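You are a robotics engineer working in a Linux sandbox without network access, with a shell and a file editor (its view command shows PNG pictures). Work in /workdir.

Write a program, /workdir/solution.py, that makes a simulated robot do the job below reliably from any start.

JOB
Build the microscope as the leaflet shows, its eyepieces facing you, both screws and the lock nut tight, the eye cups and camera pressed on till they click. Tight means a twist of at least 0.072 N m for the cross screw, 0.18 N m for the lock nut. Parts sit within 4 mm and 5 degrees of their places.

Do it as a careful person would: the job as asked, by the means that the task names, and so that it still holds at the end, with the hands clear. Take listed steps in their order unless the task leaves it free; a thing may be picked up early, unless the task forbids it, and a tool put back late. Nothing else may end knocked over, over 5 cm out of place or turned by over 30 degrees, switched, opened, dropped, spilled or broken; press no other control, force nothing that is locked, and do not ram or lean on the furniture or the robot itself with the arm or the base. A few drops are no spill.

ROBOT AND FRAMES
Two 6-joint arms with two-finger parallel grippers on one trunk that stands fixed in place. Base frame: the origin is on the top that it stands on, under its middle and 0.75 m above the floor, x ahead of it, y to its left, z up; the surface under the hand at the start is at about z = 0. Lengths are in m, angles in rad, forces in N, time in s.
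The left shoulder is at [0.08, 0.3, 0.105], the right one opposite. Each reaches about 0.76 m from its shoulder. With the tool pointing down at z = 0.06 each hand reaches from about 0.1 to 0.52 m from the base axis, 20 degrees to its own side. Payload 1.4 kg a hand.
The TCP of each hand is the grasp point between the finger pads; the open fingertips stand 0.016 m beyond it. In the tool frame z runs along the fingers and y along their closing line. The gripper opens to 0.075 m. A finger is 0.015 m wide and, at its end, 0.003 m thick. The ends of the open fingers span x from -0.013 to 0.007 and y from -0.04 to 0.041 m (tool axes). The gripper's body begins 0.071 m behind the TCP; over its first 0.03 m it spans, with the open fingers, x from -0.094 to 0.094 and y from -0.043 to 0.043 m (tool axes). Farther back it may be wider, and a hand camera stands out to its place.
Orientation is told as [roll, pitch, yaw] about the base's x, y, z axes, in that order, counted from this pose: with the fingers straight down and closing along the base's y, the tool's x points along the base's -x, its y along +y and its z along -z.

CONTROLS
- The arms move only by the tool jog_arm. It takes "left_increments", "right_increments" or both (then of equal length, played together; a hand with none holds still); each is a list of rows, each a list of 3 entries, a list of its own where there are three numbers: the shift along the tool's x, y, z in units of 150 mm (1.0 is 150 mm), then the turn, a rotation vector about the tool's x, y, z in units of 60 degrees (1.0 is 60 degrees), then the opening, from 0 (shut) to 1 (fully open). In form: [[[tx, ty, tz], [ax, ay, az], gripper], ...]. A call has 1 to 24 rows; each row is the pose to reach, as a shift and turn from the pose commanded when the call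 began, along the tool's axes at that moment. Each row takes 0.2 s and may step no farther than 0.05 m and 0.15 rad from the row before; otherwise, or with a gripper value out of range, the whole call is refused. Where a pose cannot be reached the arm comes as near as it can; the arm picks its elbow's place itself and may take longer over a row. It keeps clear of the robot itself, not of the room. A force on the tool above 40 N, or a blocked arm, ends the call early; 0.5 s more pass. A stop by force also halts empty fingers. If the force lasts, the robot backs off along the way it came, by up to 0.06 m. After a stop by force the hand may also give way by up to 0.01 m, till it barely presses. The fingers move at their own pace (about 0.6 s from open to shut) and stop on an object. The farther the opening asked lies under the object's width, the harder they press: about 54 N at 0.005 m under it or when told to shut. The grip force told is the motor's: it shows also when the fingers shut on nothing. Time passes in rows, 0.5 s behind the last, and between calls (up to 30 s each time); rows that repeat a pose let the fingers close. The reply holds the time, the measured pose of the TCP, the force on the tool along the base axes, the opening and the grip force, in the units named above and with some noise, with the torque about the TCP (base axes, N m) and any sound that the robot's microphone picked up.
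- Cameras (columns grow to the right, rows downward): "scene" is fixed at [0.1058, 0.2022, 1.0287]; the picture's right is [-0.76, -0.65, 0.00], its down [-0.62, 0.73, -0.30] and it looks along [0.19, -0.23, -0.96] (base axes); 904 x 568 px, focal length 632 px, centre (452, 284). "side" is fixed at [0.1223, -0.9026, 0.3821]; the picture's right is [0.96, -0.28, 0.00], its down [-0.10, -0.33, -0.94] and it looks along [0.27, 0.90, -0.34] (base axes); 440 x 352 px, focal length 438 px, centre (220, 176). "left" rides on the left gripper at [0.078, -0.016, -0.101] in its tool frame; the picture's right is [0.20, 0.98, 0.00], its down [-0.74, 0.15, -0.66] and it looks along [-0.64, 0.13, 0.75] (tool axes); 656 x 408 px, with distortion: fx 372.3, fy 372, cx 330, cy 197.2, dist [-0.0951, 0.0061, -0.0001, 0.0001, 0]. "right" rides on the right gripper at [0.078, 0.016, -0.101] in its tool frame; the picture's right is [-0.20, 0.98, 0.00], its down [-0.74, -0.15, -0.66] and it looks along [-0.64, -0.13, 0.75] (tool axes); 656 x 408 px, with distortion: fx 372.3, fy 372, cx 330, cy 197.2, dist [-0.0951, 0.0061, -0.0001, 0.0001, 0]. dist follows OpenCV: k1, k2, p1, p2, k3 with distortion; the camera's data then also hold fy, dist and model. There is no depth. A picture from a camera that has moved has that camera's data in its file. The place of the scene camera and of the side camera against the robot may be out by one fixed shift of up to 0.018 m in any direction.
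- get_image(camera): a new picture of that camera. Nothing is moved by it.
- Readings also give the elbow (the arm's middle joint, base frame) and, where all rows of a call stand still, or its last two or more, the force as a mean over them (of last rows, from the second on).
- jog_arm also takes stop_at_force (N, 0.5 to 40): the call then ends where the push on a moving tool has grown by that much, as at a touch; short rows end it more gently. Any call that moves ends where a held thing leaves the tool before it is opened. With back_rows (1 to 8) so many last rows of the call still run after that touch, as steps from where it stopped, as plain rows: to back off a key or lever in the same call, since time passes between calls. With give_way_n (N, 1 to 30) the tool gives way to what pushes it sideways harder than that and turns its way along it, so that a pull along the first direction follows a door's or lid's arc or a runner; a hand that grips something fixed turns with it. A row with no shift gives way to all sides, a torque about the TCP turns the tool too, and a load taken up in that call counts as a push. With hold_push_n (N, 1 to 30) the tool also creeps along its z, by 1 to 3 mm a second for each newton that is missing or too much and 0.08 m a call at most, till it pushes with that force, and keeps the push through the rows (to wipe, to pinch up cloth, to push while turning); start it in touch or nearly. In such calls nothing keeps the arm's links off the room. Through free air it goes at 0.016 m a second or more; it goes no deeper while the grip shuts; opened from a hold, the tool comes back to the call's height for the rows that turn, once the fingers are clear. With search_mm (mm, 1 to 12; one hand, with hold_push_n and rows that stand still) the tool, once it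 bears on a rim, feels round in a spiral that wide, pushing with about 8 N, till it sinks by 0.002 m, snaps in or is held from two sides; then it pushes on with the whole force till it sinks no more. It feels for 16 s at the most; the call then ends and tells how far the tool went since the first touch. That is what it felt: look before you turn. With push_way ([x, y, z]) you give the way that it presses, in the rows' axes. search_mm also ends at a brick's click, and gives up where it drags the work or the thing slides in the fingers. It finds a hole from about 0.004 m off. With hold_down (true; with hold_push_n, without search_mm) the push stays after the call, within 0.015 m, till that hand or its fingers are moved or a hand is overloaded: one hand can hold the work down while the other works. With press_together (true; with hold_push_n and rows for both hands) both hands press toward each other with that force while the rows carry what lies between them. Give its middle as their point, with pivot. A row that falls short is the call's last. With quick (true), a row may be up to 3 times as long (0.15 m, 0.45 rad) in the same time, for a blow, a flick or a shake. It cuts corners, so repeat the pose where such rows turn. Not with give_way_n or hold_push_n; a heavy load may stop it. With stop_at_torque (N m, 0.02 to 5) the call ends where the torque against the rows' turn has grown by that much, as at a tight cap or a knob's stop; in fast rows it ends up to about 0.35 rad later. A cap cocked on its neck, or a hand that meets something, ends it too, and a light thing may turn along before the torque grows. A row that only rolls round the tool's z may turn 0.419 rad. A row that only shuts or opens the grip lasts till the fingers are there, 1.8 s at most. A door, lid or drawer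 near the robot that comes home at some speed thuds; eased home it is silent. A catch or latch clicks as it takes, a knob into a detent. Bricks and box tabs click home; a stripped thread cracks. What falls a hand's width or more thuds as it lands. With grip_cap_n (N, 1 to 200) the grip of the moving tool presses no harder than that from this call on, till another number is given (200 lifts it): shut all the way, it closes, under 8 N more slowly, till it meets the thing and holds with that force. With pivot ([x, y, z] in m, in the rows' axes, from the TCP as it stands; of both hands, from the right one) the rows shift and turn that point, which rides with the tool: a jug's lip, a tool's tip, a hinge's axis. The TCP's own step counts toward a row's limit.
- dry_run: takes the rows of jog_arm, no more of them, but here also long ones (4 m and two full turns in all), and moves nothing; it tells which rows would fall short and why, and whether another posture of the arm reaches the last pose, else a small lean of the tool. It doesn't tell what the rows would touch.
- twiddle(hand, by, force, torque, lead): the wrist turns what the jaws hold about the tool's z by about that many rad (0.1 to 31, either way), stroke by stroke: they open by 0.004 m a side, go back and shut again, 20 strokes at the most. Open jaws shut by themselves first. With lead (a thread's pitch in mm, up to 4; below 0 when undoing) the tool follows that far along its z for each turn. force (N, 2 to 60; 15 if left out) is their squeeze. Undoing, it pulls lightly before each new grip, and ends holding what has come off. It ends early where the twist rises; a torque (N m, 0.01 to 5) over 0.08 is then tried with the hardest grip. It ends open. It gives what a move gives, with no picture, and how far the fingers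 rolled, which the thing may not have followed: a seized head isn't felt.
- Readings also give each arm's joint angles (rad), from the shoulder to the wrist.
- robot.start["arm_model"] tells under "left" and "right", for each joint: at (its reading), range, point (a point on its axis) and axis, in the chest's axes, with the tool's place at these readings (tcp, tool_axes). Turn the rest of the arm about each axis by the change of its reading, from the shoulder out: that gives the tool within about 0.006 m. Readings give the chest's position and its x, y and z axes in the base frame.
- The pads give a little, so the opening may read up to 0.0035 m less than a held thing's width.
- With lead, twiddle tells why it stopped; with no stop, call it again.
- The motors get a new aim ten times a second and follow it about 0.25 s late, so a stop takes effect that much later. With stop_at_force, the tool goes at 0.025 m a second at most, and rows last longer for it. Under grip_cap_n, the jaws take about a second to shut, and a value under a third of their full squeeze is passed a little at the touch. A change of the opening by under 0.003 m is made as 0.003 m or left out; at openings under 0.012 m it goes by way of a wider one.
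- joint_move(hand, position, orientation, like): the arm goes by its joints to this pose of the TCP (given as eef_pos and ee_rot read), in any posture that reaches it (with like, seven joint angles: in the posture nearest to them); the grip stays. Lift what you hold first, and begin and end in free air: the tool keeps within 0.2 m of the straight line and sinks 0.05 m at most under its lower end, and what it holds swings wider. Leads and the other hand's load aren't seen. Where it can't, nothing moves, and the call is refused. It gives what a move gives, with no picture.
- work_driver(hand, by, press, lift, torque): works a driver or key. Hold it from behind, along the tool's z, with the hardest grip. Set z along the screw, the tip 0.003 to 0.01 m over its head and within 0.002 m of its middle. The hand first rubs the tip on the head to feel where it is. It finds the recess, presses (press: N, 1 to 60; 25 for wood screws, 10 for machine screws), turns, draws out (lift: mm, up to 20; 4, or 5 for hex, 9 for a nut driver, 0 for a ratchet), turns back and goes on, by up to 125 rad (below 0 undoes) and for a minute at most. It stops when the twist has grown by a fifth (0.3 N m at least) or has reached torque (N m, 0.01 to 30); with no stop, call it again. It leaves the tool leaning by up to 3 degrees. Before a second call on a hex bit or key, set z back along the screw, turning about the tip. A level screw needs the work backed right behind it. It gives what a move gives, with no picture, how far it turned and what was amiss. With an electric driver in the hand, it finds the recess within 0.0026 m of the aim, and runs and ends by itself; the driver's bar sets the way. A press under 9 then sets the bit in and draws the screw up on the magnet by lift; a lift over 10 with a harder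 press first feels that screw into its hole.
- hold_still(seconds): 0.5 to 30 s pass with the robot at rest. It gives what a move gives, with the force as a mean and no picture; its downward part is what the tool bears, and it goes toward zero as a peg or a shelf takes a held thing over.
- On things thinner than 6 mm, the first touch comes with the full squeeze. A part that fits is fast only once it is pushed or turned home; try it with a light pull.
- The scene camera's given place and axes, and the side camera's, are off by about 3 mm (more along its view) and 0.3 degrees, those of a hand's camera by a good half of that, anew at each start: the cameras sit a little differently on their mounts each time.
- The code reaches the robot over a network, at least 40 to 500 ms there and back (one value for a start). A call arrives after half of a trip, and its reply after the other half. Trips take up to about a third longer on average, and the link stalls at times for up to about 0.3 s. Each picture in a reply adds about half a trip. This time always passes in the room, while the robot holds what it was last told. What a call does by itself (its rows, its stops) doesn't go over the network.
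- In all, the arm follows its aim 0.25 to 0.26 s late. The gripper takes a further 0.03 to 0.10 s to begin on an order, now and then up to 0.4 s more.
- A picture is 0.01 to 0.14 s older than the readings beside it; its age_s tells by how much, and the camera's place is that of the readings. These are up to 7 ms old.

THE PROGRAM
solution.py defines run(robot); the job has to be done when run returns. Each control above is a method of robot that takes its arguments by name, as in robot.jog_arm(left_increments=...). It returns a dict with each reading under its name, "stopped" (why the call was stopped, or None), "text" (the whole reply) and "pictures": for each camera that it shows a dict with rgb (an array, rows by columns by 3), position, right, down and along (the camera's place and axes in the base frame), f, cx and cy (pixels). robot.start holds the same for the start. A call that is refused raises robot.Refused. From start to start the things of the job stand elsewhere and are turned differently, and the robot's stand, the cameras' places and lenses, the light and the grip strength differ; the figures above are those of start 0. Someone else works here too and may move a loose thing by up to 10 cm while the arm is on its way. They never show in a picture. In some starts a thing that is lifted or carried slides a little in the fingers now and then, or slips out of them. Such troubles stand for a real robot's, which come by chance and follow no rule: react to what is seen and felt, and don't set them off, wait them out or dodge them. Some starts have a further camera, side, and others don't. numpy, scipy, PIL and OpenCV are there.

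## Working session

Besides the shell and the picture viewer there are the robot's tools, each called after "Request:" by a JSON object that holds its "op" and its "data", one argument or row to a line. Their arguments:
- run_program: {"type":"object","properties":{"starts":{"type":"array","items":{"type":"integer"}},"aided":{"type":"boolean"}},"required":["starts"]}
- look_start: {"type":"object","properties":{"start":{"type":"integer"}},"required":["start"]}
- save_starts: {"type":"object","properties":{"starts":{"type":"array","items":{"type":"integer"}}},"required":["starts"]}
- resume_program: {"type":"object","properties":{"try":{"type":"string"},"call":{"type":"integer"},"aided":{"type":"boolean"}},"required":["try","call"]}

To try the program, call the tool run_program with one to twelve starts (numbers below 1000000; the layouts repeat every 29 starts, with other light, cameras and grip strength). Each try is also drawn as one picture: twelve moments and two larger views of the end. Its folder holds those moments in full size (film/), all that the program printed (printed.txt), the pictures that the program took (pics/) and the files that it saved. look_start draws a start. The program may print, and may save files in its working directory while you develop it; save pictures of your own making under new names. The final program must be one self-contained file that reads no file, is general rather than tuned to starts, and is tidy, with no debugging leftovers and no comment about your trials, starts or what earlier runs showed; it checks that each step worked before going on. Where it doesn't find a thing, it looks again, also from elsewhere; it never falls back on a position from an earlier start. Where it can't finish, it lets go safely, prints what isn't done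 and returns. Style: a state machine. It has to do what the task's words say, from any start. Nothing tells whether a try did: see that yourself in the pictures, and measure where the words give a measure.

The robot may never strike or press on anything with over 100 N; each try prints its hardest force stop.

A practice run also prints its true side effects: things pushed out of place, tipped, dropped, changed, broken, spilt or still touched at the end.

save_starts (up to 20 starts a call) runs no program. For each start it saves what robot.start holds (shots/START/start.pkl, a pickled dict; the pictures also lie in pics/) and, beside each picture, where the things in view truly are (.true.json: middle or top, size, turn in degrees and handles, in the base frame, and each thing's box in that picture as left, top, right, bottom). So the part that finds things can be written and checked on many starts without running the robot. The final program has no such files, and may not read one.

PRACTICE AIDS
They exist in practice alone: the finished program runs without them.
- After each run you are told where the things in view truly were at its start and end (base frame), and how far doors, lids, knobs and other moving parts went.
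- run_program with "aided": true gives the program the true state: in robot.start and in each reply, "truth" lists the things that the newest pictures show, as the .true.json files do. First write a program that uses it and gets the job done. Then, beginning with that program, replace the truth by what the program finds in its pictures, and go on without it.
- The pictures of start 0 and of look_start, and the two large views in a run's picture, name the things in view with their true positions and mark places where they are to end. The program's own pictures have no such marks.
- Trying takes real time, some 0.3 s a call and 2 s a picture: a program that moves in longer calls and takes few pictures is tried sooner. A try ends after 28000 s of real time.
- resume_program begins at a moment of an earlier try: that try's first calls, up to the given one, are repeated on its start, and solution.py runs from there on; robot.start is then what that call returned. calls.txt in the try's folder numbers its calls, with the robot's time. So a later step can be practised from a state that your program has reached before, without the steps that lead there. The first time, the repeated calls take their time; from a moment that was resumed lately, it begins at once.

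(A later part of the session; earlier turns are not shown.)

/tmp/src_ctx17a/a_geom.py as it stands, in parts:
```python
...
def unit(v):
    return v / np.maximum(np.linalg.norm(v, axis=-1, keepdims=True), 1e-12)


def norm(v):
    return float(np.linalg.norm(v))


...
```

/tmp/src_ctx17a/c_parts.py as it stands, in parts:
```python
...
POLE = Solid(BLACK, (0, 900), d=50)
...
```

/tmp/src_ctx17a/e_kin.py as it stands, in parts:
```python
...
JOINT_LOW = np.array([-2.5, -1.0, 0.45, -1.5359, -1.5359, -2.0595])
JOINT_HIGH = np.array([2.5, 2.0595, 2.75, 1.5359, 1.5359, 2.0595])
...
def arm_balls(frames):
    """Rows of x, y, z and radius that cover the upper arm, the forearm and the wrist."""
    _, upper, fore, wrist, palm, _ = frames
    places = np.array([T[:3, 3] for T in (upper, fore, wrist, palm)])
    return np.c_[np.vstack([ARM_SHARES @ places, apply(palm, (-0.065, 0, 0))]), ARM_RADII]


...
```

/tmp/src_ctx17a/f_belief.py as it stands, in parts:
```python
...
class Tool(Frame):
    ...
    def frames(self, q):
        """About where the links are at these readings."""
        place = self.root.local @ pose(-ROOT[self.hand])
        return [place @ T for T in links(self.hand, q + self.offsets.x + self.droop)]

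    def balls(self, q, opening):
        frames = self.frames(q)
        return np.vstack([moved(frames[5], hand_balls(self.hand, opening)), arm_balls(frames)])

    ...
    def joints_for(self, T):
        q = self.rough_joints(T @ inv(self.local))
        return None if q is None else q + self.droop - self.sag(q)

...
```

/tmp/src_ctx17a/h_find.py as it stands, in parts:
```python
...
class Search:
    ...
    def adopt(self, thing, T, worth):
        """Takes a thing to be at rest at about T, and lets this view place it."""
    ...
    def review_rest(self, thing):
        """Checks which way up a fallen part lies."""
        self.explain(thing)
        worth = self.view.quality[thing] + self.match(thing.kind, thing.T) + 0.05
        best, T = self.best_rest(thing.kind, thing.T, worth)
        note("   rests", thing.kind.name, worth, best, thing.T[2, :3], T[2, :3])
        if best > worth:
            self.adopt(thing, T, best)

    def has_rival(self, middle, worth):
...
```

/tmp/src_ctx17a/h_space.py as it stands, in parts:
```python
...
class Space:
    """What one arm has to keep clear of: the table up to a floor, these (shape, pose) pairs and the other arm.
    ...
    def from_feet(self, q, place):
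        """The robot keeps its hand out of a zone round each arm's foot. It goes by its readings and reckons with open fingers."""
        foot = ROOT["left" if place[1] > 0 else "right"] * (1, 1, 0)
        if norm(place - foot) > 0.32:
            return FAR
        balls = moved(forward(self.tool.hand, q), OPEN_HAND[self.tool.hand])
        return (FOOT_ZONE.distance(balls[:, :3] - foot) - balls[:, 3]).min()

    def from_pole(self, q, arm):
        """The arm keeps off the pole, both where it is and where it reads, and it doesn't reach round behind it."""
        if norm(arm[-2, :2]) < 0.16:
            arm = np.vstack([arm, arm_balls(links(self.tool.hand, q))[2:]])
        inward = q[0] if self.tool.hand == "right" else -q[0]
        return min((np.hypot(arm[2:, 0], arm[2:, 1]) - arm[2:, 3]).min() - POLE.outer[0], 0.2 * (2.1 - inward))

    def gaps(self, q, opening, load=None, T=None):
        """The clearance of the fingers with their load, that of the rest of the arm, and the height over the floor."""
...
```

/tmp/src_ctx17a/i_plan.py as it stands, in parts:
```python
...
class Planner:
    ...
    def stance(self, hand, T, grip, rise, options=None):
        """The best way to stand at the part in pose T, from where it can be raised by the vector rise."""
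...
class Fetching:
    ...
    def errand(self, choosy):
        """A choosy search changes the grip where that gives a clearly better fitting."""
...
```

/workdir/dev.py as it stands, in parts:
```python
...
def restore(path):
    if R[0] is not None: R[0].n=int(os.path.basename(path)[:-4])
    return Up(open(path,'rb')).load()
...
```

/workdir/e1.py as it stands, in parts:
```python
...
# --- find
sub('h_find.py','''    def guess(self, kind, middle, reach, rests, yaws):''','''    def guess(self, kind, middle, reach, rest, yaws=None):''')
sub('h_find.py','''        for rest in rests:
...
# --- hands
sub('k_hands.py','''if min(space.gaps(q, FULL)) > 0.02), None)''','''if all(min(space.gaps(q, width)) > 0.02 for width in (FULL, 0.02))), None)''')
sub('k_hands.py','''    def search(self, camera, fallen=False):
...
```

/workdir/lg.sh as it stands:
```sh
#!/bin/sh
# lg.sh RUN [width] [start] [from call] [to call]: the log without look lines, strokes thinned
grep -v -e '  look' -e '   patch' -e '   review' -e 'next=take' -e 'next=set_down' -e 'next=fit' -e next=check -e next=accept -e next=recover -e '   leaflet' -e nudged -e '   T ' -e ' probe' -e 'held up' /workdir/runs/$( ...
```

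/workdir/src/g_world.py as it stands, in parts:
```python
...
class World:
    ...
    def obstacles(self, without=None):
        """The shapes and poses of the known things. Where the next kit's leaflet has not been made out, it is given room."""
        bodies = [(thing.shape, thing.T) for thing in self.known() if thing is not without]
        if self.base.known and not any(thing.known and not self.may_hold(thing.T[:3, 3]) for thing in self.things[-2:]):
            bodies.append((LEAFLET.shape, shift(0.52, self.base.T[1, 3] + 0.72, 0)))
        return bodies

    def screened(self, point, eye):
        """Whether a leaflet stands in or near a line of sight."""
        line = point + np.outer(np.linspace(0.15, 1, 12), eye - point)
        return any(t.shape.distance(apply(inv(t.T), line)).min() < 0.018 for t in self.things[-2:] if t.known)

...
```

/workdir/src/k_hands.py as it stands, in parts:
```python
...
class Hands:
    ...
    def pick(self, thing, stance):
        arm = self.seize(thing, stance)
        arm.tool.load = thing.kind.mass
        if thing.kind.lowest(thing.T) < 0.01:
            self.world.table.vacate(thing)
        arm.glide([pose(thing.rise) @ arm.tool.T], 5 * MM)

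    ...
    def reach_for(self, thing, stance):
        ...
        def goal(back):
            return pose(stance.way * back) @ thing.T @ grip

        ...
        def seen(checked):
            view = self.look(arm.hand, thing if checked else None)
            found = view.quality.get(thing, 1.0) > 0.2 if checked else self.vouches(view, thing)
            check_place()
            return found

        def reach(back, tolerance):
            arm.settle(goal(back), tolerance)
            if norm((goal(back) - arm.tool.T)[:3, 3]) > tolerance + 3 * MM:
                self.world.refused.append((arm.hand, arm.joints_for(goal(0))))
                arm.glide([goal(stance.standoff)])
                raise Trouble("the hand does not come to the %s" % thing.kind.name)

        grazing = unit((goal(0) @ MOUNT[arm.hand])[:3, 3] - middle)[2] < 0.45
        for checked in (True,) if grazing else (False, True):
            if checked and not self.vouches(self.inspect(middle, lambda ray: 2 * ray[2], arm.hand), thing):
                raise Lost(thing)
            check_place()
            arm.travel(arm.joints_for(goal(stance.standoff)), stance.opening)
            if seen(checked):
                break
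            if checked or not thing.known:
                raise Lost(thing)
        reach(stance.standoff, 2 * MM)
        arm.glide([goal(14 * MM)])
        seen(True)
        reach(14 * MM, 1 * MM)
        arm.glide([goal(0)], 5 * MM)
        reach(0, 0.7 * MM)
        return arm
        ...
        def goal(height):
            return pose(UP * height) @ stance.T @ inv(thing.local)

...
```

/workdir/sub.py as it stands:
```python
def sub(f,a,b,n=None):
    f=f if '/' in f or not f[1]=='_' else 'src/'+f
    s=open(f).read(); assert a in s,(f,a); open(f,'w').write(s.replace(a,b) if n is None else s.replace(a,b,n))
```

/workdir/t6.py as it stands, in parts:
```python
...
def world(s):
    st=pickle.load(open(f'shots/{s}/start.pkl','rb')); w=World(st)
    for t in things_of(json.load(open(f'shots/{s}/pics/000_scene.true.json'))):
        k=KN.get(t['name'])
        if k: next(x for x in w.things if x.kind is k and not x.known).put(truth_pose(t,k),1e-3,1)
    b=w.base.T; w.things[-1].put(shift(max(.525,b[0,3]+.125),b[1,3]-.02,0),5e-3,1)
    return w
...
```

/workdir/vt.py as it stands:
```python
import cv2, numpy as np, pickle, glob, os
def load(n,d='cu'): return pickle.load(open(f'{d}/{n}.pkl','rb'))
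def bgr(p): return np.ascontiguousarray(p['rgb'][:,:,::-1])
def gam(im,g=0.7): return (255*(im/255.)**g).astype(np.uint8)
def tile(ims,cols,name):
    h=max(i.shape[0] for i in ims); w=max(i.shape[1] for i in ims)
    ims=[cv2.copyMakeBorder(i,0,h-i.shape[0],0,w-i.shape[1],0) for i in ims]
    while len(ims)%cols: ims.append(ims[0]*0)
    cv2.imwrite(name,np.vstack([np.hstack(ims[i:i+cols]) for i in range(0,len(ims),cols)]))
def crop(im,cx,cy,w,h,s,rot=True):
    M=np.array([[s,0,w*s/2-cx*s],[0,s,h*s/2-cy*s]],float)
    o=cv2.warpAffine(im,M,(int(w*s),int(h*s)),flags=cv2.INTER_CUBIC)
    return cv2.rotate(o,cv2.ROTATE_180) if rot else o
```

```bash
cd /workdir && python3 - <<'E'
from sub import sub
sub('h_find.py','''        if best > worth:
            self.adopt(thing, T, best)
''','''        if best > max(worth, 1.1):
            self.adopt(thing, T, best)
''')
sub('k_hands.py','''        grazing = unit((goal(0) @ MOUNT[arm.hand])[:3, 3] - middle)[2] < 0.45
        for checked in (True,) if grazing else (False, True):
''','''        screened = self.world.screened(middle, (goal(stance.standoff) @ MOUNT[arm.hand])[:3, 3])
        grazing = unit((goal(0) @ MOUNT[arm.hand])[:3, 3] - middle)[2] < 0.45
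        for checked in (True,) if grazing or screened else (False, True):
''')
sub('k_hands.py','''            if seen(checked):
                break
''','''            if seen(checked) or screened:
                break
''')
E
cat src/m_turn.py; ./lg.sh 82 150 1024 490 700 | grep -v next= | head -50
```

```text
from l_fit import *
# ---------------------------------------------------------------------------------------------
# Running a screw or a nut down. The tool can't stand upright over either, so the leaning hand
# pinches the head and swings round the thread's axis, stroke by stroke. Its pads are the clutch.


class Swing:
    """A way to hold a head, and the angles round its axis between which the hand is free to go."""

    def __init__(self, hand, lean, flip):
        self.hand, self.lean, self.flip, self.first, self.last = hand, lean, flip, 0.0, 0.0

    @property
    def middle(self):
        return (self.first + self.last) / 2

    @property
    def size(self):
        return self.first - self.last

    def shortened(self, size):
        swing, half = copy.copy(self), min(size, self.size) / 2
        swing.first, swing.last = self.middle + half, self.middle - half
        return swing


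class Turning:
    def __init__(self, hands, step, carrier, thing):
        self.hands, self.step, self.carrier, self.thing = hands, step, carrier, thing
        self.head, self.thread = step.kind.shape.solids[-1], step.thread
        self.opening = 2 * self.head.outer[0] + 6 * MM
        self.arm = None

    def goal(self, swing, angle, height):
        """The tool's pose, with the fingers' lowest corner on the axis, for a head that stands so high."""
        corner = self.head.T[2, 3] - self.head.height + max(height, 0) + self.thread.over
        return (self.carrier.T @ self.step.seat @ rz(angle) @ shift(0, 0, corner)
                @ ry(-swing.lean) @ DOWN @ rz(swing.flip) @ mm(6 if swing.flip else -7, 0, -16))

    def plan(self, ignored=()):
        """The swing that is longest, and easy on the joints."""
        planner, angles, options = Planner(self.hands.world, self.thing, ignored), np.arange(360, 0, -4) * DEG, []

        def free(swing, angle):
            poses = [self.goal(swing, angle, height) for height in (2 * MM, self.thread.travel + 8 * MM)]
            return (all(planner.strain(swing.hand, T) < math.inf for T in poses)
                    and planner.crowding(swing.hand, poses, self.opening + 7 * MM) < math.inf)

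        for swing in [Swing(hand, lean * DEG, flip) for hand in HANDS for lean in (*LEANS[1:-1], 15, 54) for flip in (0, math.pi)]:
            marks = [free(swing, angle) for angle in angles] * 2
            count, k = max(((marks[k:k + 30] + [False]).index(False), k) for k in range(len(angles)))
            swing.first, swing.last = angles[k], angles[k] - (count - 1) * 4 * DEG
            options.append((count * (1 if swing.hand == "right" else 0.7) - 3 * swing.lean, swing))
        return max(options, key=lambda option: option[0])[1]

    def clearing(self):
        """An errand that takes a part away, if the swing is short and would be clearly longer for it."""
        world = self.hands.world
        loose, now = world.movable(), self.plan()
        swing = now if now.size > 22 * DEG else self.plan(loose)
        note("swing", now.size / DEG, swing.size / DEG)
        if swing.size - now.size < 10 * DEG:
            return None
        tool = world.tools[swing.hand]
        balls = np.vstack([tool.balls(tool.rough_joints(self.goal(swing, angle, 2 * MM)), self.opening + 7 * MM)
                           for angle in np.linspace(swing.first, swing.last, 8)])
        return removal(world, [thing for thing in loose if thing is not self.thing and touches(thing, balls, BODY_GAP)], balls)

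    def approach(self, swing, height):
        """Brings the open fingers to the head, at the start of the swing."""
        arm, middle = self.hands.use(swing.hand), swing.middle
        arm.travel(arm.joints_for(self.goal(swing, middle, height + HOVER)), self.opening)
        for level, tolerance in ((height + 9 * MM, 1 * MM), (max(height, 4 * MM), 0.6 * MM)):
            self.hands.look(arm.hand, self.thing)
            arm.glide([self.goal(swing, middle, level)], 3 * MM)
            arm.settle(self.goal(swing, middle, level), tolerance, FINGERTIP)
        arm.glide([self.goal(swing, angle, height) for angle in np.linspace(middle, swing.first, 6)], 0.012)

    def rows(self, swing, height, push=0.0):
        angles = np.linspace(swing.first, swing.last, int(swing.size / 0.135) + 2)
        return [self.arm.command(shift(0, 0, -push * (angle < swing.first)) @ self.goal(swing, angle, height)) for angle in angles]

    def holds_head(self):
        return abs(self.arm.tool.width - 2 * self.head.outer[0]) < 2.5 * MM

    def stroke(self, swing, height):
        """Pinches the head, swings ahead, lets go and swings back. Gives the angle swung, or None if the head was missed.

        The first strokes push the thread home. The twist is heeded only from the last one on, since side loads show in it too."""
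        arm, each, lead = self.arm, self.thread.advance(swing.size), self.arm.lead
        rows = self.rows(swing, height, 1.5 * MM * (height > self.thread.travel - 3 * each))
        arm.grip(0, self.thread.squeeze, rows[1:], **{"stop_at_torque": self.thread.twist} if height < each else {})
        stopped, held = arm.reply["stopped"], self.holds_head()
        angle = norm(twist(inv(self.goal(swing, swing.first, height)) @ arm.tool.T)[3:]) if stopped else swing.size
        note("  stroke", height * 1e3, arm.tool.width, arm.force, np.array(arm.reply[arm.hand + "_wrist_torque"]), twist(inv(self.goal(swing, swing.last, height)) @ arm.tool.T))
        reached = min(range(len(rows)), key=lambda k: norm(rows[k] - arm.aim))
        arm.grip(self.opening, then=rows[max(reached - 1, 0)::-1])
        error = apply(self.goal(swing, swing.first, height), FINGERTIP) - apply(arm.tool.T, FINGERTIP)
        arm.lead = np.clip(lead + np.r_[0.3 * error[:2], np.zeros(4)], -0.02, 0.02)
        if not held or norm(error) > 4 * MM or stopped and "torque" not in stopped:
            note("  missed", held, error * 1e3, stopped)
            return None
        return angle

    def leave(self, swing, height):
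        self.thing.reset(self.carrier, self.step.seat @ shift(0, 0, max(height, 0)), spread(np.array([0.1, 0.1, 1.5]) * MM, 0.1))
        self.arm.glide([self.goal(swing, swing.first, height + 7 * MM), self.goal(swing, swing.middle, height + HOVER)], 6 * MM)

    def run_down(self, swing, height):
        """Turns till two strokes running are cut short or one misses. Gives the head's height and whether it was the former."""
        self.approach(swing, height)
        short = 0
        for _ in range(40):
            angle = self.stroke(swing, height)
            if angle is None:
                break
            height, short = max(height - self.thread.advance(angle), 0.0), (short + 1) * (angle < 0.7 * swing.size)
            if short == 2:
                break
        self.leave(swing, height)
        return height, short == 2

    def pull_tight(self, swing):
        """Lets the pads slip on the head in two short strokes, and tells whether they had hold of it."""
        arm, held = self.arm, []
        swing = swing.shortened(24 * DEG)
        self.approach(swing, 0.0)
        rows, lead = self.rows(swing, 0.0), arm.lead
        for _ in range(2):
            arm.grip(0, self.thread.squeeze)
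            held.append(self.holds_head() and arm.play(rows[1:]))
            note("  firm", held[-1], arm.tool.width, arm.force, np.array(arm.reply[arm.hand + "_wrist_torque"]), twist(inv(self.goal(swing, swing.last, 0)) @ arm.tool.T))
            arm.grip(self.opening, then=rows[-2::-1] if held[-1] else rows[:1])
        arm.lead = lead
        self.leave(swing, 0.0)
        return any(held)

    def run(self, again):
        """Runs the head down till it meets the twist and is seen to be down, then pulls it tight."""
        swing = self.plan()
        if swing.size < 10 * DEG:
            raise Stuck("no hand has room to turn the %s" % self.step.name)
        self.arm = self.hands.arms[swing.hand]
        height = float(np.clip(self.step.offset(self.thing)[2], 0, self.thread.travel)) if again else self.thread.travel
        for _ in range(10):
            height, met = self.run_down(swing, height)
            if met:
                self.hands.examine(self.thing, self.step, 1)
                height = float(np.clip(self.step.offset(self.thing)[2], 0, self.thread.travel))
                if height < 1.8 * MM and self.pull_tight(swing):
                    return
        raise Trouble("the %s does not get tight" % self.step.name)
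491 result 0.5923 9.732 [-0.0 -0.3 4.7|0.2 0.1 -0.0] [1.4 0.8 0.6|1.9 2.0 0.1]
500   stroke 5 0 [-10.1 -13.7 8.3] [1.61 -1.45 0.39] [-2.4 3.9 -0.4|-1.6 0.3 -0.7]
501   missed False [0.49 -4.17 -2.47] None
515   missed False [-0.257 0.402 -1.19] None
530   missed False [-0.574 -0.524 -0.3] None
546   missed False [0.116 -0.46 -0.597] None
558   missed False [0.791 -1.3 -0.491] None
571   missed False [1.82 0.301 1.05] None
584   missed False [-0.267 -0.26 0.0545] None
594   missed False [0.248 -0.746 -0.407] None
607   missed False [0.525 -0.0451 -0.712] None
618   missed False [-0.145 -0.506 -1.77] None
619 TROUBLE the right screw does not get tight
620 result 0.5723 14.08 [-0.0 -0.0 4.7|0.0 -0.0 -0.0] [0.1 0.1 0.4|0.1 0.1 0.1]
632   missed False [-0.346 -0.476 -0.0308] None
643   missed False [-0.629 1.51 -1.77] None
654   missed False [0.525 -0.309 -1.16] None
665   missed False [-0.661 -0.102 -0.494] None
674   missed False [0.79 -0.212 0.411] None
682   stroke 4.692 0 [5.1 1.3 -0.3] [0.01 -0.02 0.09] [2.9 -2.5 0.9|0.2 0.3 0.3]
683   missed False [0.697 1.44 0.853] None
692   missed False [0.72 0.934 0.0569] None
```

```bash
cd /workdir && awk '$1>=455 && $1<=502' runs/082_start1024/log.txt | grep -v -e next= | cut -c1-150 | head -40; python3 ov.py 82_1024 470 480 484 487 491 620 -s 0.66 2>&1 | tail -1 | cut -c1-100
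```

```text
463   look base:194/0.70 lamp:145/0.86 arm:110/0.83 colum:107/0.66 clip:95/0.79 disc:94/0.92 clip:61/0.82 space:21/0.78 screw:8/0.89
468    held up [-1.19 -0.333 -0.0396]
469 hover [-0.3 -1.0 17.9|0.3 0.2 -0.4] [0.5 0.3 0.3|0.5 0.5 0.5] [-3.9 -1.9 -2.1]
470 probe [3.0 -0.4 -1.1|0.2 -0.9 0.2] [-4 -5.3 8.2]
471   look base:188/0.71 lamp:121/0.86 arm:102/0.86 colum:94/0.80 clip:94/0.80 disc:86/0.90 clip:59/0.80 space:20/0.79 screw:11/0.88
471 seen [2.5 -1.5 -0.0|0.0 -1.1 -0.1] [-4 -5.3 8.2] 12.25
472 wiggled
473   look base:180/0.73 lamp:118/0.86 arm:105/0.88 colum:100/0.76 clip:94/0.81 disc:84/0.89 clip:60/0.80 space:20/0.83 screw:11/0.97
473 seen [4.4 -1.8 0.1|-0.1 -1.6 0.4] [-6.1 -5.9 9.1] 12.25
474    ! the right tool went since the first touch: [-0.0002, -0.0002, -0.0037]
475   look base:133/0.76 arm:83/0.77 colum:92/0.73 disc:67/0.92 clip:74/0.74 lamp:58/0.85 clip:22/0.85 space:16/0.83 screw:8/0.39
475 seen [7.2 -2.2 -1.6|-1.9 -9.3 1.1] [0 3.5 8.7] 12.25
477   look base:156/0.78 arm:100/0.73 colum:84/0.79 clip:87/0.83 lamp:73/0.88 disc:68/0.92 clip:30/0.85 space:19/0.80 screw:9/0.51
479   look base:184/0.75 lamp:128/0.86 arm:104/0.80 clip:93/0.84 disc:87/0.93 barre:67/0.89 clip:55/0.80 colum:44/0.72 space:21/0.80 screw:8/0.22
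482   nudged base 0.1291 0.6886 [-2.7 -0.9 1.0|0.1 0.2 0.1]
482   look base:203/0.69 lamp:151/0.85 arm:110/0.80 clip:95/0.79 disc:94/0.92 colum:78/0.56 clip:60/0.86 space:21/0.78 screw:8/0.28
483   look base:201/0.67 lamp:151/0.86 arm:110/0.81 clip:96/0.77 disc:94/0.93 colum:82/0.52 clip:60/0.86 space:21/0.77 screw:8/0.23
483 hover [-4.2 2.7 15.5|0.8 1.9 -0.6] [0.9 0.5 0.6|1.4 1.5 1.5] [-1.2 1.6 -2.1]
484 probe [-2.5 1.8 -4.0|0.6 1.1 -0.4] [1.4 -1.1 3.9]
485   look base:197/0.73 lamp:125/0.91 arm:110/0.86 clip:95/0.83 disc:93/0.92 colum:79/0.55 clip:58/0.84 space:20/0.78
485 seen [-2.3 1.4 -3.3|0.5 1.0 -0.4] [1.4 -1.1 3.9] 12.25
487   look base:181/0.73 arm:106/0.88 clip:94/0.86 lamp:90/0.90 disc:87/0.91 colum:75/0.62 clip:53/0.83 space:19/0.83
487 seen [2.4 1.0 -6.3|0.0 -1.4 0.3] [1.5 0.4 4.3] 10
491   look base:210/0.81 lamp:170/0.92 colum:122/0.77 arm:100/0.86 disc:89/0.94 clip:76/0.83 barre:56/0.66 clip:57/0.86 space:21/0.74 screw:10/0.59
491 result 0.5923 9.732 [-0.0 -0.3 4.7|0.2 0.1 -0.0] [1.4 0.8 0.6|1.9 2.0 0.1]
494   look base:178/0.82 lamp:123/0.86 clip:100/0.84 barre:91/0.81 disc:86/0.92 arm:62/0.91 colum:54/0.81 clip:50/0.85 space:25/0.24 space:21/0.80 scr
497   look base:153/0.72 colum:121/0.80 lamp:117/0.85 clip:88/0.89 arm:77/0.92 clip:60/0.88 disc:54/0.96 space:23/0.05 space:21/0.83 screw:14/0.45
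500   stroke 5 0 [-10.1 -13.7 8.3] [1.61 -1.45 0.39] [-2.4 3.9 -0.4|-1.6 0.3 -0.7]
501   missed False [0.49 -4.17 -2.47] None
620 base:160/0.71 lamp:143/0.83 colum:131/0.75 arm:100/0.85 clip:72/0.90 clip:65/0.82 disc:43/0.92 s
```

View /workdir/v/a.png

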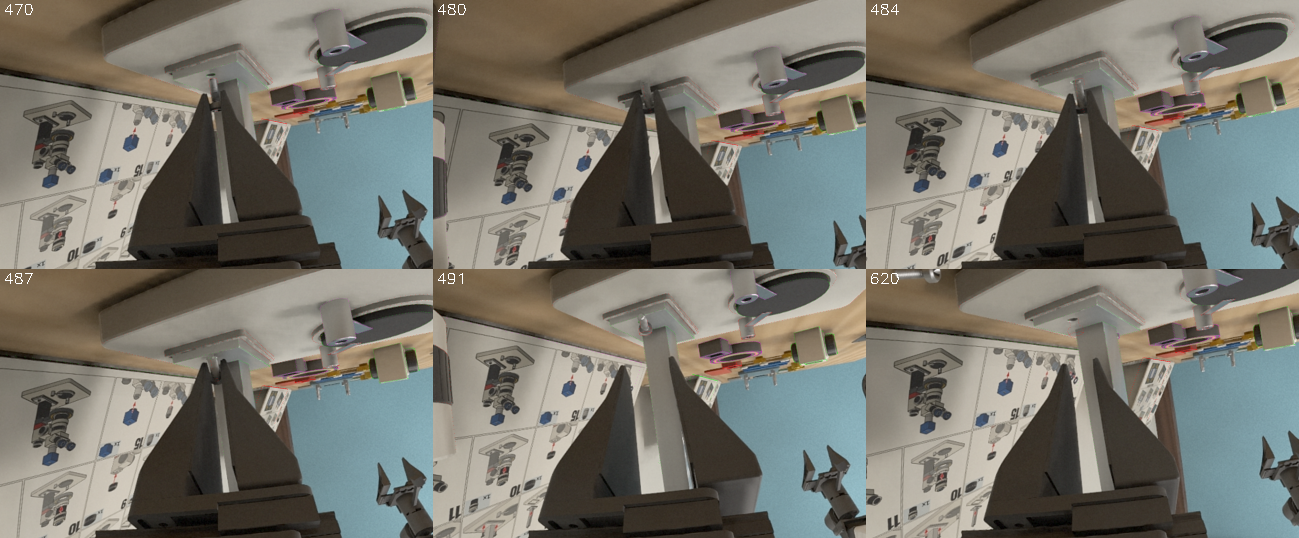

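```bash
cd /workdir && ./lg.sh 82 150 1015 150 275 | grep -v next= | head -42; echo; ./lg.sh 82 190 1029 1505 1560 | grep -v -e next= -e sought | head -24
```

```text
150 result 0.8559 82.92 [0.1 -0.0 0.6|0.6 0.4 -0.4] [0.4 0.3 0.9|0.8 0.6 0.5]
150 errand staging camera ('camera', 'r c0.5 l33 w40 h-152^ z36', 'r c0.6 l33 w40 h-90^ z36', array([ 0.29, -0.26]))
160 grip camera 0.0414 [0.3 -0.1 0.1|0.3 -0.2 0.0]
164 load camera [-0.1 0.2 0.1|0.0 0.1 0.1]
165 put camera [5.4 -0.0 10.4|0.1 -2.2 0.6]
166 TROUBLE the camera does not come down on the table
169 load camera [0.2 0.1 -0.1|0.0 0.1 0.0]
171 put camera [2.1 -0.2 0.9|0.1 -0.1 0.1]
175 errand column column False l c0.7 l57 w20 h11 z82 l c0.8 l57 w20 h-90 z82 [0.47 -0.015]
190 grip column 0.0198 [-0.7 0.1 0.0|0.4 0.1 -0.2]
194 load column [0.7 -0.0 0.3|-0.0 -0.2 0.1]
196 put column [2.9 -0.3 2.5|-0.1 -0.4 -0.2]
206 TROUBLE the eye cup is not in its place
208 errand column column True r c0.9 l27 w20 h91^ z86 r c1.2 l27 w20 h91^ z86 b0.4 [0.383 -0.0627]
217 grip column 0.0198 [-0.9 -0.4 1.8|0.5 -0.0 -0.3]
220   sought stage clip 0.1143 0.3406 [0.0 0.0 0.0|0.0 0.0 0.0]
220   sought column 0.1715 0.4631 [0.0 0.0 0.0|0.0 0.0 0.0]
220 load column 0.1715 [0.9 0.0 -1.8|-0.0 0.0 0.0]
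220 TROUBLE the column does not go in
222   sought stage clip 0.1369 0.4042 [0.0 0.0 0.0|0.0 0.0 0.0]
222   sought stage clip 0.2114 0.4437 [0.0 0.0 0.0|0.0 0.0 0.0]
222   sought column 0.1065 0.4017 [0.0 0.0 0.0|0.0 0.0 0.0]
222 load column [-0.1 0.0 0.0|-0.0 -0.0 -0.0]
223    ! stopped in row 2 (right hand): the force on the tool passed its limit at 44 N (the readings are from after the stop)
224    ! right hand out of reach, approached as far as the arm can: row 3 (row 3: joint 6 at its end (1 is at the shoulder); short by 0.023 m and 0.10
224 put column [71.5 2.3 96.7|0.5 -23.0 1.8]
225    ! right hand out of reach, approached as far as the arm can: row 1 (row 1: joint 6 at its end (1 is at the shoulder); short by 0.013 m and 0.05
225 TROUBLE the column does not come down on the table
227   sought column 0.06429 0.3969 [0.0 0.0 0.0|0.0 0.0 0.0]
227 load column [-0.1 0.0 -0.2|-0.0 -0.0 -0.0]
228    ! stopped in row 3 (right hand): the force on the tool passed its limit at 45 N (the readings are from after the stop)
229    ! right hand out of reach, approached as far as the arm can: row 3 (row 3: joint 6 at its end (1 is at the shoulder); short by 0.013 m and 0.07
229 put column [101.2 -9.0 117.4|0.3 -33.7 0.7]
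230    ! right hand out of reach, approached as far as the arm can: row 1 (row 1: joint 6 at its end (1 is at the shoulder); short by 0.023 m and 0.12
230 TROUBLE the column does not come down on the table
232   sought column 0.0688 0.2083 [0.0 0.0 0.0|0.0 0.0 0.0]
232 load column [-0.0 0.0 -0.0|0.0 -0.0 -0.0]
234 put column [32.7 29.7 21.5|-1.4 -10.1 6.0]
235 TROUBLE the column does not come down on the table
237   sought column 0.01712 0.06044 [0.0 0.0 0.0|0.0 0.0 0.0]
237 load column [-0.0 -0.0 0.1|-0.0 0.0 -0.0]
244 put column [8.0 -8.6 3.1|-2.0 -2.3 0.6]

1507 load camera [0.2 0.0 -1.8|-0.1 -0.2 0.3]
1508 put camera [-0.4 -0.6 -0.2|-0.2 -0.4 -0.7]
1512 errand camera camera True l c1.0 l57 w40 h-30 z38 l c2.3 l57 w40 h-89 z38 b0.8 [0.313 -0.0781]
1518    ! left hand out of reach, approached as far as the arm can: row 6 (row 6: the arm would meet the other arm; short by 0.006 m and 0.017 rad)
1519 TROUBLE the left arm was stopped on its way
1519 errand camera camera True l c1.0 l57 w40 h-30 z38 l c2.3 l57 w40 h-89 z38 b0.8 [0.313 -0.0781]
1520    ! left hand out of reach, approached as far as the arm can: row 19 (row 19: the arm would meet the other arm; short by 0.037 m and 0.087 rad) / the right forearm leant on something, 
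1521    ! left hand out of reach, approached as far as the arm can: row 1 (row 1: the arm would meet the other arm; short by 0.035 m and 0.087 rad)
1521 TROUBLE the left arm was stopped on its way
1521 errand camera camera True l c1.0 l57 w40 h-30 z38 l c2.3 l57 w40 h-89 z38 b0.8 [0.313 -0.0781]
1522    ! left hand out of reach, approached as far as the arm can: row 1 (row 1: the arm would meet the other arm; short by 0.011 m and 0.017 rad)
1523 TROUBLE the left arm was stopped on its way
1523 errand camera camera True l c1.0 l57 w40 h-30 z38 l c2.3 l57 w40 h-89 z38 b0.8 [0.313 -0.0781]
1524 TROUBLE the camera is not in its place
1528 errand camera camera True l c1.0 l57 w40 h-30 z38 l c2.3 l57 w40 h-89 z38 b0.8 [0.313 -0.0781]
1530 TROUBLE the camera is not in its place
1532 errand camera camera True l c1.0 l57 w40 h-30 z38 l c2.3 l57 w40 h-89 z38 b0.8 [0.312 -0.0781]
1534 TROUBLE the camera is not in its place
1536 errand camera camera False r c0.4 l0 w40 h-120 z36 r c0.4 l0 w40 h0 z36 [0.35 -0.235]
1539    rests camera 1.793 1.793 [-9.15e-06 -2.02e-06 1] [-9.15e-06 -2.02e-06 1]
1546 grip camera 0.0414 [-0.1 0.0 0.5|0.2 0.1 0.1]
1549 load camera [0.4 -0.0 -0.6|-0.3 -0.2 0.2]
1550 put camera [-1.6 1.0 -0.4|-0.6 0.4 -0.5]
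1554 errand camera camera True r c0.9 l57 w40 h60 z38 r c2.3 l57 w40 h1 z38 b0.9 [0.313 -0.0781]
```

```bash
cd /workdir && grep -h "^1520" runs/082_start1029/log.txt | cut -c1-420; grep -l "leant" runs/0[6-8]*/log.txt | tr '\n' ' '; python3 ov.py 82_1015 164 194 200 206 211 214 220 227 237 -s 0.66 2>&1 | tail -1 | cut -c1-100
```

```text
1520    ! left hand out of reach, approached as far as the arm can: row 19 (row 19: the arm would meet the other arm; short by 0.037 m and 0.087 rad) / the right forearm leant on something, up to 5 N
runs/068_start43/log.txt runs/082_start1024/log.txt runs/082_start1029/log.txt 237 lamp:391/0.85 arm:351/0.65 colum:148/0.02 camer:73/0.67
```

View /workdir/v/a.png

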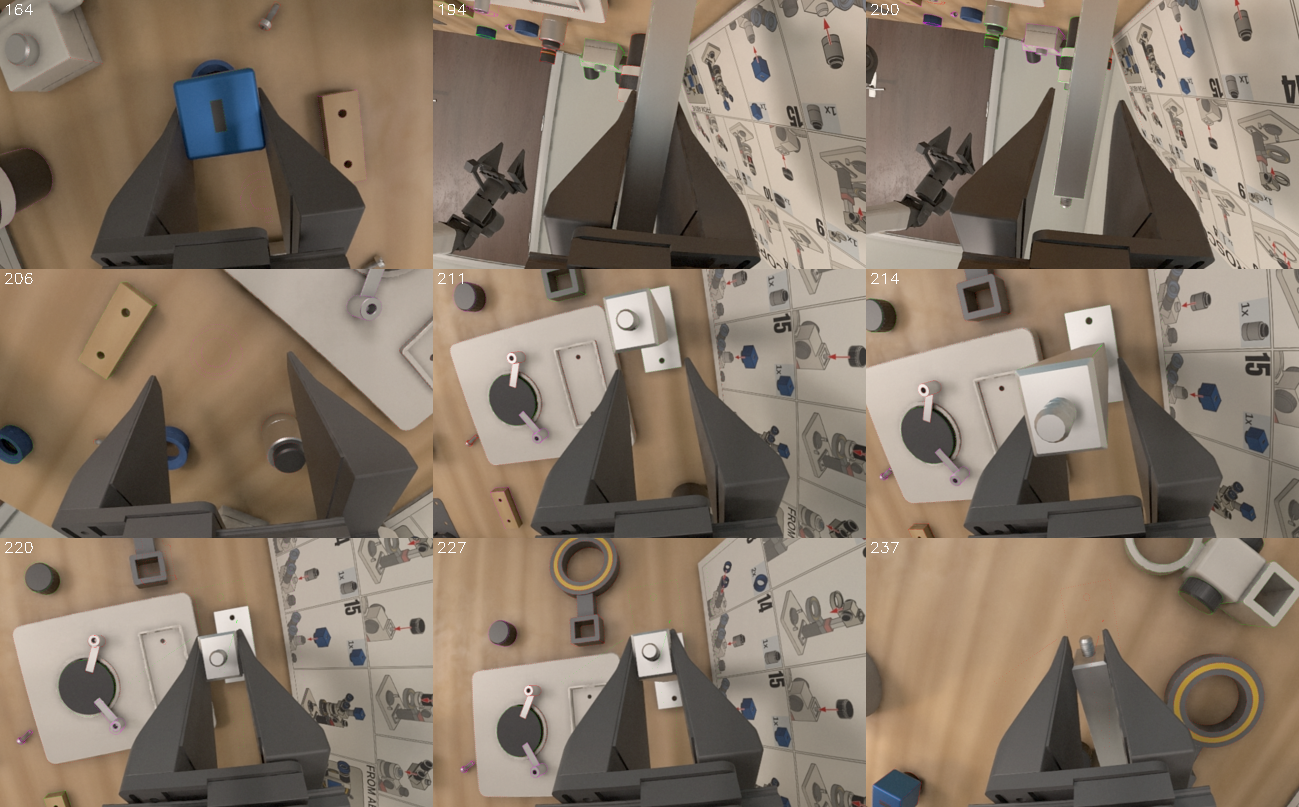

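```bash
cd /workdir && grep -h "leant" runs/068_start43/log.txt runs/082_start1024/log.txt | cut -c1-330; ./lg.sh 82 200 1024 100 135 | grep -v next= | head -12; cat > t101.py <<'E'
from dev import *
import sys
np.set_printoptions(precision=3,suppress=True)
for n in (1512,1519,1521,1523):
    job=restore('/workdir/runs/082_start1029/ck/%d.pkl'%n); w=job.world
    l,r=w.tools['left'],w.tools['right']
    print(n,'L',l.q,l.T[:3,3],'R',r.q,r.T[:3,3], 'pick',job.errand.pick.T[:3,3], np.array(Space(w,'left',w.obstacles()).gaps(l.q,l.width)))
    A=np.vstack([arm_balls(l.frames(l.q)),l.balls(l.q,0.075)]); B=arm_balls(r.frames(r.q))
    d=np.linalg.norm(A[:,None,:3]-B[:,:3],axis=2)-A[:,3:]-B[:,3]; i,j=np.unravel_index(d.argmin(),d.shape); print('   ',d.min(),i,A[i],j,B[j])
E
python3 t101.py; sed -n '/^def arm_balls/,/^def /p;/^PALM/,/^def /p' src/e_kin.py | head -60
```

```text
1366    ! the left forearm leant on something, up to 5 N
120    ! right hand out of reach, approached as far as the arm can: row 11 (row 11: the arm would meet the robot's body; short by 0.003 m and 0.035 rad) / the right forearm leant on something, up to 9 N
121    ! the right forearm leant on something, up to 8 N
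100 hover [0.1 0.0 13.9|0.1 0.4 0.1] [0.6 0.2 0.3|0.6 0.4 0.3] [-1.5 -1.1 -0.9]
102 seen [-0.6 0.4 -7.3|0.2 -0.1 -0.1] [-2.7 -1.5 -0.9] 8.25
104 seen [-0.7 -0.0 -11.2|0.0 -0.2 0.0] [1.6 -0.3 7.5] 2.5
109 result 0.85 83.85 [-0.1 -0.1 -0.2|-0.3 0.2 0.4] [0.9 0.4 0.5|0.9 0.7 0.5]
109 errand right clip stage clip False r c1.2 l0 w12 h-4 z27 r c0.4 l0 w12 h0 z27 [0.239 -0.25]
116    ! right hand out of reach, approached as far as the arm can: row 3 (row 3: the arm would meet the robot's body; short by 0.004 m and 0.0 rad)
117    ! right hand out of reach, approached as far as the arm can: row 1 (row 1: the arm would meet the robot's body; short by 0.004 m and 0.0 rad)
118 TROUBLE the hand does not come to the stage clip
118 errand right clip stage clip False r c1.3 l10 w12 h-42^ z27 r c0.6 l10 w12 h90^ z27 [0.225 -0.264]
120    ! right hand out of reach, approached as far as the arm can: row 11 (row 11: the arm would meet the robot's body; short by 0.003 m and 0.035 rad) / the right forearm leant on something, up to 9
121    ! the right forearm leant on something, up to 8 N
121 TROUBLE the right arm was stopped on its way
1512 L [ 1.211 -0.303  1.607  0.998 -0.011  0.001] [0.174 0.588 0.277] R [ 0.343 -0.008  2.059  1.179 -0.014 -0.65 ] [ 0.275 -0.246  0.071] pick [ 0.275 -0.244  0.   ] [0.03  0.03  0.261]
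    0.402997550996513 4 [0.048 0.245 0.356 0.055] 8 [ 0.222 -0.237  0.332  0.055]
1519 L [-1.3    0.399  0.893  0.602  0.017  0.035] [ 0.227 -0.231  0.346] R [-1.201 -0.298  1.599  0.997 -0.     0.   ] [ 0.172 -0.604  0.302] pick [ 0.275 -0.244  0.   ] [0.03  0.03  0.288]
    0.07526767736336565 305 [ 0.155 -0.22   0.405  0.002] 5 [ 0.042 -0.283  0.38   0.055]
1521 L [-1.405  0.388  0.739  0.665  0.322 -0.532] [ 0.195 -0.225  0.408] R [-1.201 -0.298  1.599  0.997 -0.     0.   ] [ 0.172 -0.604  0.302] pick [ 0.275 -0.244  0.   ] [0.03  0.029 0.349]
    0.05163611037171221 435 [ 0.1   -0.148  0.37   0.017] 4 [ 0.028 -0.249  0.359  0.055]
1523 L [-1.402  0.375  0.751  0.65   0.314 -0.561] [ 0.192 -0.224  0.414] R [-1.201 -0.298  1.599  0.997 -0.     0.   ] [ 0.172 -0.604  0.302] pick [ 0.275 -0.244  0.   ] [0.03  0.03  0.354]
    0.05057482357285876 435 [ 0.097 -0.149  0.376  0.017] 4 [ 0.028 -0.249  0.359  0.055]
def arm_balls(frames):
    """Rows of x, y, z and radius that cover the upper arm, the forearm and the wrist."""
    _, upper, fore, wrist, palm, _ = frames
    places = np.array([T[:3, 3] for T in (upper, fore, wrist, palm)])
    return np.c_[np.vstack([ARM_SHARES @ places, apply(palm, (-0.065, 0, 0))]), ARM_RADII]


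FINGER = finger_points()
FINGERTIP, TIP_CORNERS = np.array([0, 0, 16]) * MM, np.array([(7, 0, 16), (-6, 0, 16)]) * MM
PALM = {hand: palm_balls(hand) for hand in HANDS}
PALM = {hand: palm_balls(hand) for hand in HANDS}
ARM_SHARES = np.array([np.roll((1 - s, s, 0, 0), k) for k, n in enumerate((5, 6, 2)) for s in np.arange(1, n + 1) / n])
ARM_SHARES = np.array([np.roll((1 - s, s, 0, 0), k) for k, n in enumerate((5, 6, 2)) for s in np.arange(1, n + 1) / n])
ARM_RADII = np.array([0.055] * 11 + [0.045] * 3)
ARM_RADII = np.array([0.055] * 11 + [0.045] * 3)
```

```bash
cd /workdir && cat > t101.py <<'E'
from dev import *
import sys,glob
np.set_printoptions(precision=3,suppress=True)
for n in (118,121):
    job=restore('/workdir/runs/082_start1024/ck/%d.pkl'%n); w=job.world
    r=w.tools['right']; sp=Space(w,'right',w.obstacles()); fr=r.frames(r.q); B=arm_balls(fr)
    print(n,'R',r.q,r.T[:3,3],'gaps',np.array(sp.gaps(r.q,r.width)),'pole',sp.from_pole(r.q,B),'feet',sp.from_feet(r.q,r.T[:3,3]), 'w',r.width)
    print('  elbow',fr[2][:3,3],'wrist',fr[3][:3,3],fr[4][:3,3], 'goal q',job.hands.arms['right'].joints_for(job.errand.pick.poses[0]))
print(POLE.outer, POLE.T[:3,3], POLE.height, JOINT_LOW, JOINT_HIGH)
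E
python3 t101.py; ls runs/082_start1024/film | head -3; grep -n "POLE\b\|^STAND\|^ARM_FOOT\|^FOOT_ZONE" -A1 src/c_parts.py src/e_kin.py src/b_shape.py | cut -c1-200 | head -14; ./lg.sh 82 200 1024 121 160 | grep -v next= | head -8
```

```text
118 R [ 1.967 -0.372  2.339  1.208 -0.089  0.472] [ 0.01  -0.185  0.07 ] gaps [0.03  0.004 0.052] pole 0.015482410364774622 feet 0.0035544471887087245 w 0.0283
  elbow [ 0.087 -0.368  0.351] wrist [-0.007 -0.137  0.309] [-0.005 -0.14   0.235] goal q [ 1.992 -0.098  2.372  1.095 -0.107  0.378]
121 R [ 2.001 -0.341  2.085  1.478 -0.033  0.371] [ 0.001 -0.191  0.132] gaps [0.03  0.017 0.115] pole 0.016937537365677303 feet 0.041221856495242744 w 0.0283
  elbow [ 0.086 -0.359  0.354] wrist [-0.018 -0.13   0.368] [-0.014 -0.136  0.294] goal q [ 2.113 -0.157  2.407  1.084  0.022 -0.531]
[0.025 0.025] [0.   0.   0.45] 0.45 [-2.5   -1.     0.45  -1.536 -1.536 -2.059] [2.5   2.059 2.75  1.536 1.536 2.059]
00_0s.png
01_59s.png
02_120s.png
src/c_parts.py:155:POLE = Solid(BLACK, (0, 900), d=50)
src/c_parts.py:156:STAND = Shape([Solid(BLACK, (0, 40), d=120), POLE], 50)
src/c_parts.py:157:ARM_FOOT = Shape([Solid(BLACK, (0, 22), box=(80, 204)), Solid(BLACK, (0, 150), d=110)], 50)
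src/c_parts.py:158:FOOT_ZONE = Shape([Solid(BLACK, (0, 58), box=(66, 202)), Solid(BLACK, (0, 116), d=126)], 50)
src/c_parts.py-159-
121    ! the right forearm leant on something, up to 8 N
121 TROUBLE the right arm was stopped on its way
121 errand right clip stage clip False r c1.0 l27 w12 h-54^ z26 r c1.1 l27 w12 h-110^ z26 [0.237 -0.243]
121 TROUBLE the right arm finds no free path
121 errand right clip stage clip False r c1.4 l20 w12 h-47^ z26 r c0.8 l20 w12 h-90^ z26 [0.232 -0.238]
121 TROUBLE the right arm finds no free path
121 errand right clip stage clip False r c1.6 l20 w12 h-66^ z26 r c0.9 l20 w12 h-90^ z26 [0.237 -0.243]
121 TROUBLE the right arm finds no free path
```

```bash
cd /workdir && for x in "1023 366 400" "1029 368 400" "1015 660 700"; do set -- $x; echo "== $1"; awk -v a=$2 -v b=$3 '$1>=a && $1<=b' runs/082_start$1/log.txt | grep -e stroke -e missed -e "held up" -e result -e swing | cut -c1-130 | head -9; done; grep -c missed runs/08[02]_*/log.txt | awk -F: '{printf "%s ",$2}'
```

```text
== 1023
368   stroke 0 0.0076 [-8.4 3.9 -0.1] [-0.09 -0.06 0.04] [-2.3 2.3 1.7|-0.4 -0.5 0.5]
370   stroke 0 0.0076 [-9.3 3.2 0] [-0.08 0.03 0.02] [-1.5 2.1 1.5|-0.4 -0.5 0.3]
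372   stroke 0 0 [0.9 1.2 0.6] [0.01 0.05 -0.02] [-0.5 -3.1 -2.3|-15.4 0.7 -12.5]
373   missed False [2.33 0.881 1.15] stopped in row 10 (left hand): the held thing left the tool; the commanded pose is now the me
384   stroke 0 0 [0.6 1.6 4.5] [0.05 0.14 -0.06] [-5.0 -11.5 3.0|-54.2 0.8 -45.3]
385   missed False [0.897 0.304 -0.298] stopped in row 4 (left hand): the force on the tool passed its limit at 40 N (the readings
396   stroke 0 0 [-2.1 1.9 0.8] [0.07 0 0.03] [-3.9 -11.3 2.0|-43.6 0.0 -37.3]
397   missed False [1.14 -1.81 -0.284] stopped in row 5 (left hand): the held thing left the tool; the commanded pose is now the m
== 1029
368   stroke 1.926 0.0072 [-8.6 4.5 0] [-0.14 0.02 0.06] [-3.1 -0.1 1.6|0.1 0.0 0.2]
370   stroke 1.734 0.0076 [-8.6 3.6 -0.8] [-0.19 0.03 0.02] [-1.6 -0.4 1.3|0.1 0.2 0.2]
372   stroke 1.542 0.0072 [-7.1 2.6 -0.2] [-0.15 0.12 0.04] [-2.0 -0.3 1.0|-0.3 0.1 0.2]
374   stroke 1.35 0.0076 [-7.4 3.1 -0.1] [-0.09 0.07 0.05] [-1.6 -0.1 0.3|0.2 0.2 0.2]
376   stroke 1.157 0.0076 [-7 4.2 -0.2] [-0.11 0.04 0.02] [-2.2 -0.3 1.2|-0.0 0.1 -0.0]
378   stroke 0.9653 0.0076 [-7.4 3.2 -0.5] [0.02 0.06 0.06] [-1.3 -0.1 -0.2|-0.1 0.2 0.1]
380   stroke 0.7731 0.0076 [-4.4 2.3 1.3] [-0.4 0.14 0.01] [-2.4 -0.4 0.4|-0.1 0.1 0.2]
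382   stroke 0.581 0.0076 [-8.1 4 0.7] [-0.22 0.04 0.09] [-1.9 -0.1 -0.4|0.3 0.1 0.2]
384   stroke 0.3889 0.0072 [-6.4 4.5 -0.3] [-0.22 0.17 0.09] [-1.5 -0.1 -0.3|0.3 0.4 -0.1]
== 1015
660   stroke 1.562 0.0076 [5.5 3 -0.1] [-0.05 0.06 0.08] [-1.9 -1.0 -0.8|-0.2 -0.3 -0.2]
662   stroke 1.5 0.0076 [0.2 -2.4 5.8] [-0.04 0.17 0.04] [-1.4 -0.1 -1.4|-0.4 -0.1 0.0]
664   stroke 1.437 0.0076 [-0.3 -0.3 5.9] [-0.12 0.09 0.09] [-1.3 -1.2 -1.0|-0.4 -0.2 -0.3]
666   stroke 1.375 0.0076 [2.7 -0.4 1.3] [0 0.03 0.09] [-1.7 -0.7 -1.1|-0.4 -0.2 -0.1]
668   stroke 1.312 0.0072 [0.8 -0.1 3.4] [0 0.13 0.08] [-1.5 -0.6 -1.7|-0.6 -0.2 -0.1]
670   stroke 1.25 0.0076 [2.2 0 3.5] [-0.15 0.05 0.07] [-0.9 -0.2 -1.1|-0.3 0.2 -0.2]
672   stroke 1.187 0.0072 [-3.9 -3.1 6.6] [-0.03 0.03 0.1] [-1.0 -0.3 -1.1|-0.3 0.2 0.1]
674   stroke 1.125 0.0076 [-1 -1.7 5.3] [-0.05 0.13 0.07] [-0.8 0.0 -0.7|-0.5 0.1 0.0]
676   stroke 1.062 0.0076 [1.4 0 1.4] [-0.03 -0.05 -0.03] [-0.9 -0.9 -1.0|-0.6 0.1 -0.0]
0 0 0 0 0 2 0 1 0 0 2 2 1 0 0 0 10 120 4 5 2 0 0 0 
```

```bash
cd /workdir && awk '$1>=384 && $1<=400' runs/082_start1029/log.txt | grep -e stroke -e missed -e "!" | cut -c1-170 | head -6;  awk '$1>=678 && $1<=700' runs/082_start1015/log.txt | grep -e stroke -e missed -e "!" | cut -c1-170 | head -8; echo; awk '$1>=340 && $1<=470' runs/082_start1023/log.txt | grep -e stroke -e missed -e result -e firm -e TROUB | cut -c1-130 | sed -n '1~2p' | head -28; awk '$1>=150 && $1<=385' runs/082_start1023/log.txt | grep -c stroke
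```

```text
384   stroke 0.3889 0.0072 [-6.4 4.5 -0.3] [-0.22 0.17 0.09] [-1.5 -0.1 -0.3|0.3 0.4 -0.1]
386    ! stopped in row 3 (left hand): the force on the tool passed its limit at 40 N (the readings are from after the stop); the commanded pose is now the measured one
386   stroke 0.1968 0 [-1.1 0.6 2.7] [0.11 0.02 0.01] [-6.8 -14.5 5.0|-63.9 2.2 -52.8]
387   missed False [2.58 0.0329 -0.333] stopped in row 3 (left hand): the force on the tool passed its limit at 40 N (the readings are from after the stop); the commanded
395   stroke 0.1968 0.0076 [-6.3 4.1 1] [-0.35 0.14 0.07] [-2.2 0.2 1.4|-0.3 -0.5 -0.0]
397    ! stopped in row 4 (left hand): the torque grew by the amount asked; the commanded pose is now the measured one
678   stroke 1 0.0076 [-3.4 -3.1 5.2] [0.01 -0.08 0.12] [-0.6 -0.6 -0.8|-0.7 0.5 -0.3]
680   stroke 0.9375 0.0076 [-3 -3.2 6.8] [-0.1 0.11 0.13] [-1.3 -0.3 -1.1|-0.8 -0.2 -0.2]
682   stroke 0.875 0.0072 [5.4 3.8 -1.7] [0.06 -0.14 0.08] [-2.2 -0.5 0.1|-0.1 -0.4 -0.2]
684    ! stopped in row 4 (right hand): the force on the tool passed its limit at 40 N (the readings are from after the stop); the commanded pose is now the measured one
684   stroke 0.8125 0 [0.3 -1.6 2] [-0.04 0 -0.09] [-1.5 -6.6 -4.1|-15.1 0.2 -10.9]
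685   missed False [1.68 1.53 -0.556] stopped in row 4 (right hand): the force on the tool passed its limit at 40 N (the readings are from after the stop); the commanded 
696   stroke 0.8125 0.0076 [0.9 -0.6 4.4] [-0.08 0.14 0.01] [0.0 -1.8 0.6|-0.2 -0.5 -0.1]
698   stroke 0.75 0.0076 [4.4 2.5 0] [-0.08 0.03 0.06] [-0.2 -1.3 -0.0|-0.2 -0.5 0.1]

341   stroke 0.3889 0 [-6.3 3.1 0.3] [-0.06 0.09 0] [-3.9 1.3 1.1|-0.4 -0.7 0.5]
352   stroke 0.3889 0.0078 [-8.1 2.8 0.2] [-0.13 0.08 0.04] [-3.0 2.9 1.8|-0.3 -1.0 0.6]
356   stroke 0.00463 0.0078 [-6.6 2.7 0.7] [-0.08 0.01 0.05] [-2.5 3.1 1.0|-0.3 -0.7 0.7]
359   missed False [0.038 0.228 -0.599] None
370   stroke 0 0.0076 [-9.3 3.2 0] [-0.08 0.03 0.02] [-1.5 2.1 1.5|-0.4 -0.5 0.3]
373   missed False [2.33 0.881 1.15] stopped in row 10 (left hand): the held thing left the tool; the commanded pose is now the me
385   missed False [0.897 0.304 -0.298] stopped in row 4 (left hand): the force on the tool passed its limit at 40 N (the readings
397   missed False [1.14 -1.81 -0.284] stopped in row 5 (left hand): the held thing left the tool; the commanded pose is now the m
408   stroke 0 0 [0.6 1.7 2.6] [-0.03 0.12 -0.02] [-1.0 -6.6 -0.9|-33.1 0.0 -26.7]
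420   stroke 0 0.0073 [2.8 -1.1 0.2] [0.06 0.06 -0.05] [-3.0 -7.3 3.7|-38.4 -0.4 -31.9]
423   missed False [1.23 0.431 -0.265] stopped in row 7 (left hand): the held thing left the tool; the commanded pose is now the m
433   stroke 0 0 [-0.2 1.8 1] [0.05 0 -0.03] [-1.5 -6.2 -1.5|-25.5 0.5 -21.0]
444   stroke 0 0 [-1.7 2.9 1.6] [0.05 0.15 -0.05] [-7.3 -13.1 6.2|-53.5 -0.3 -46.0]
446 TROUBLE the left screw does not get tight
456   stroke 0.1034 0.0076 [6.2 -2.7 1.2] [0.06 0.04 -0.12] [-1.5 -1.6 2.2|-13.9 -0.2 -11.2]
460   stroke 0 0.0078 [2.4 -2.1 1.4] [0.17 0.05 -0.07] [-5.5 -6.4 6.2|-59.8 -0.6 -47.9]
34
```

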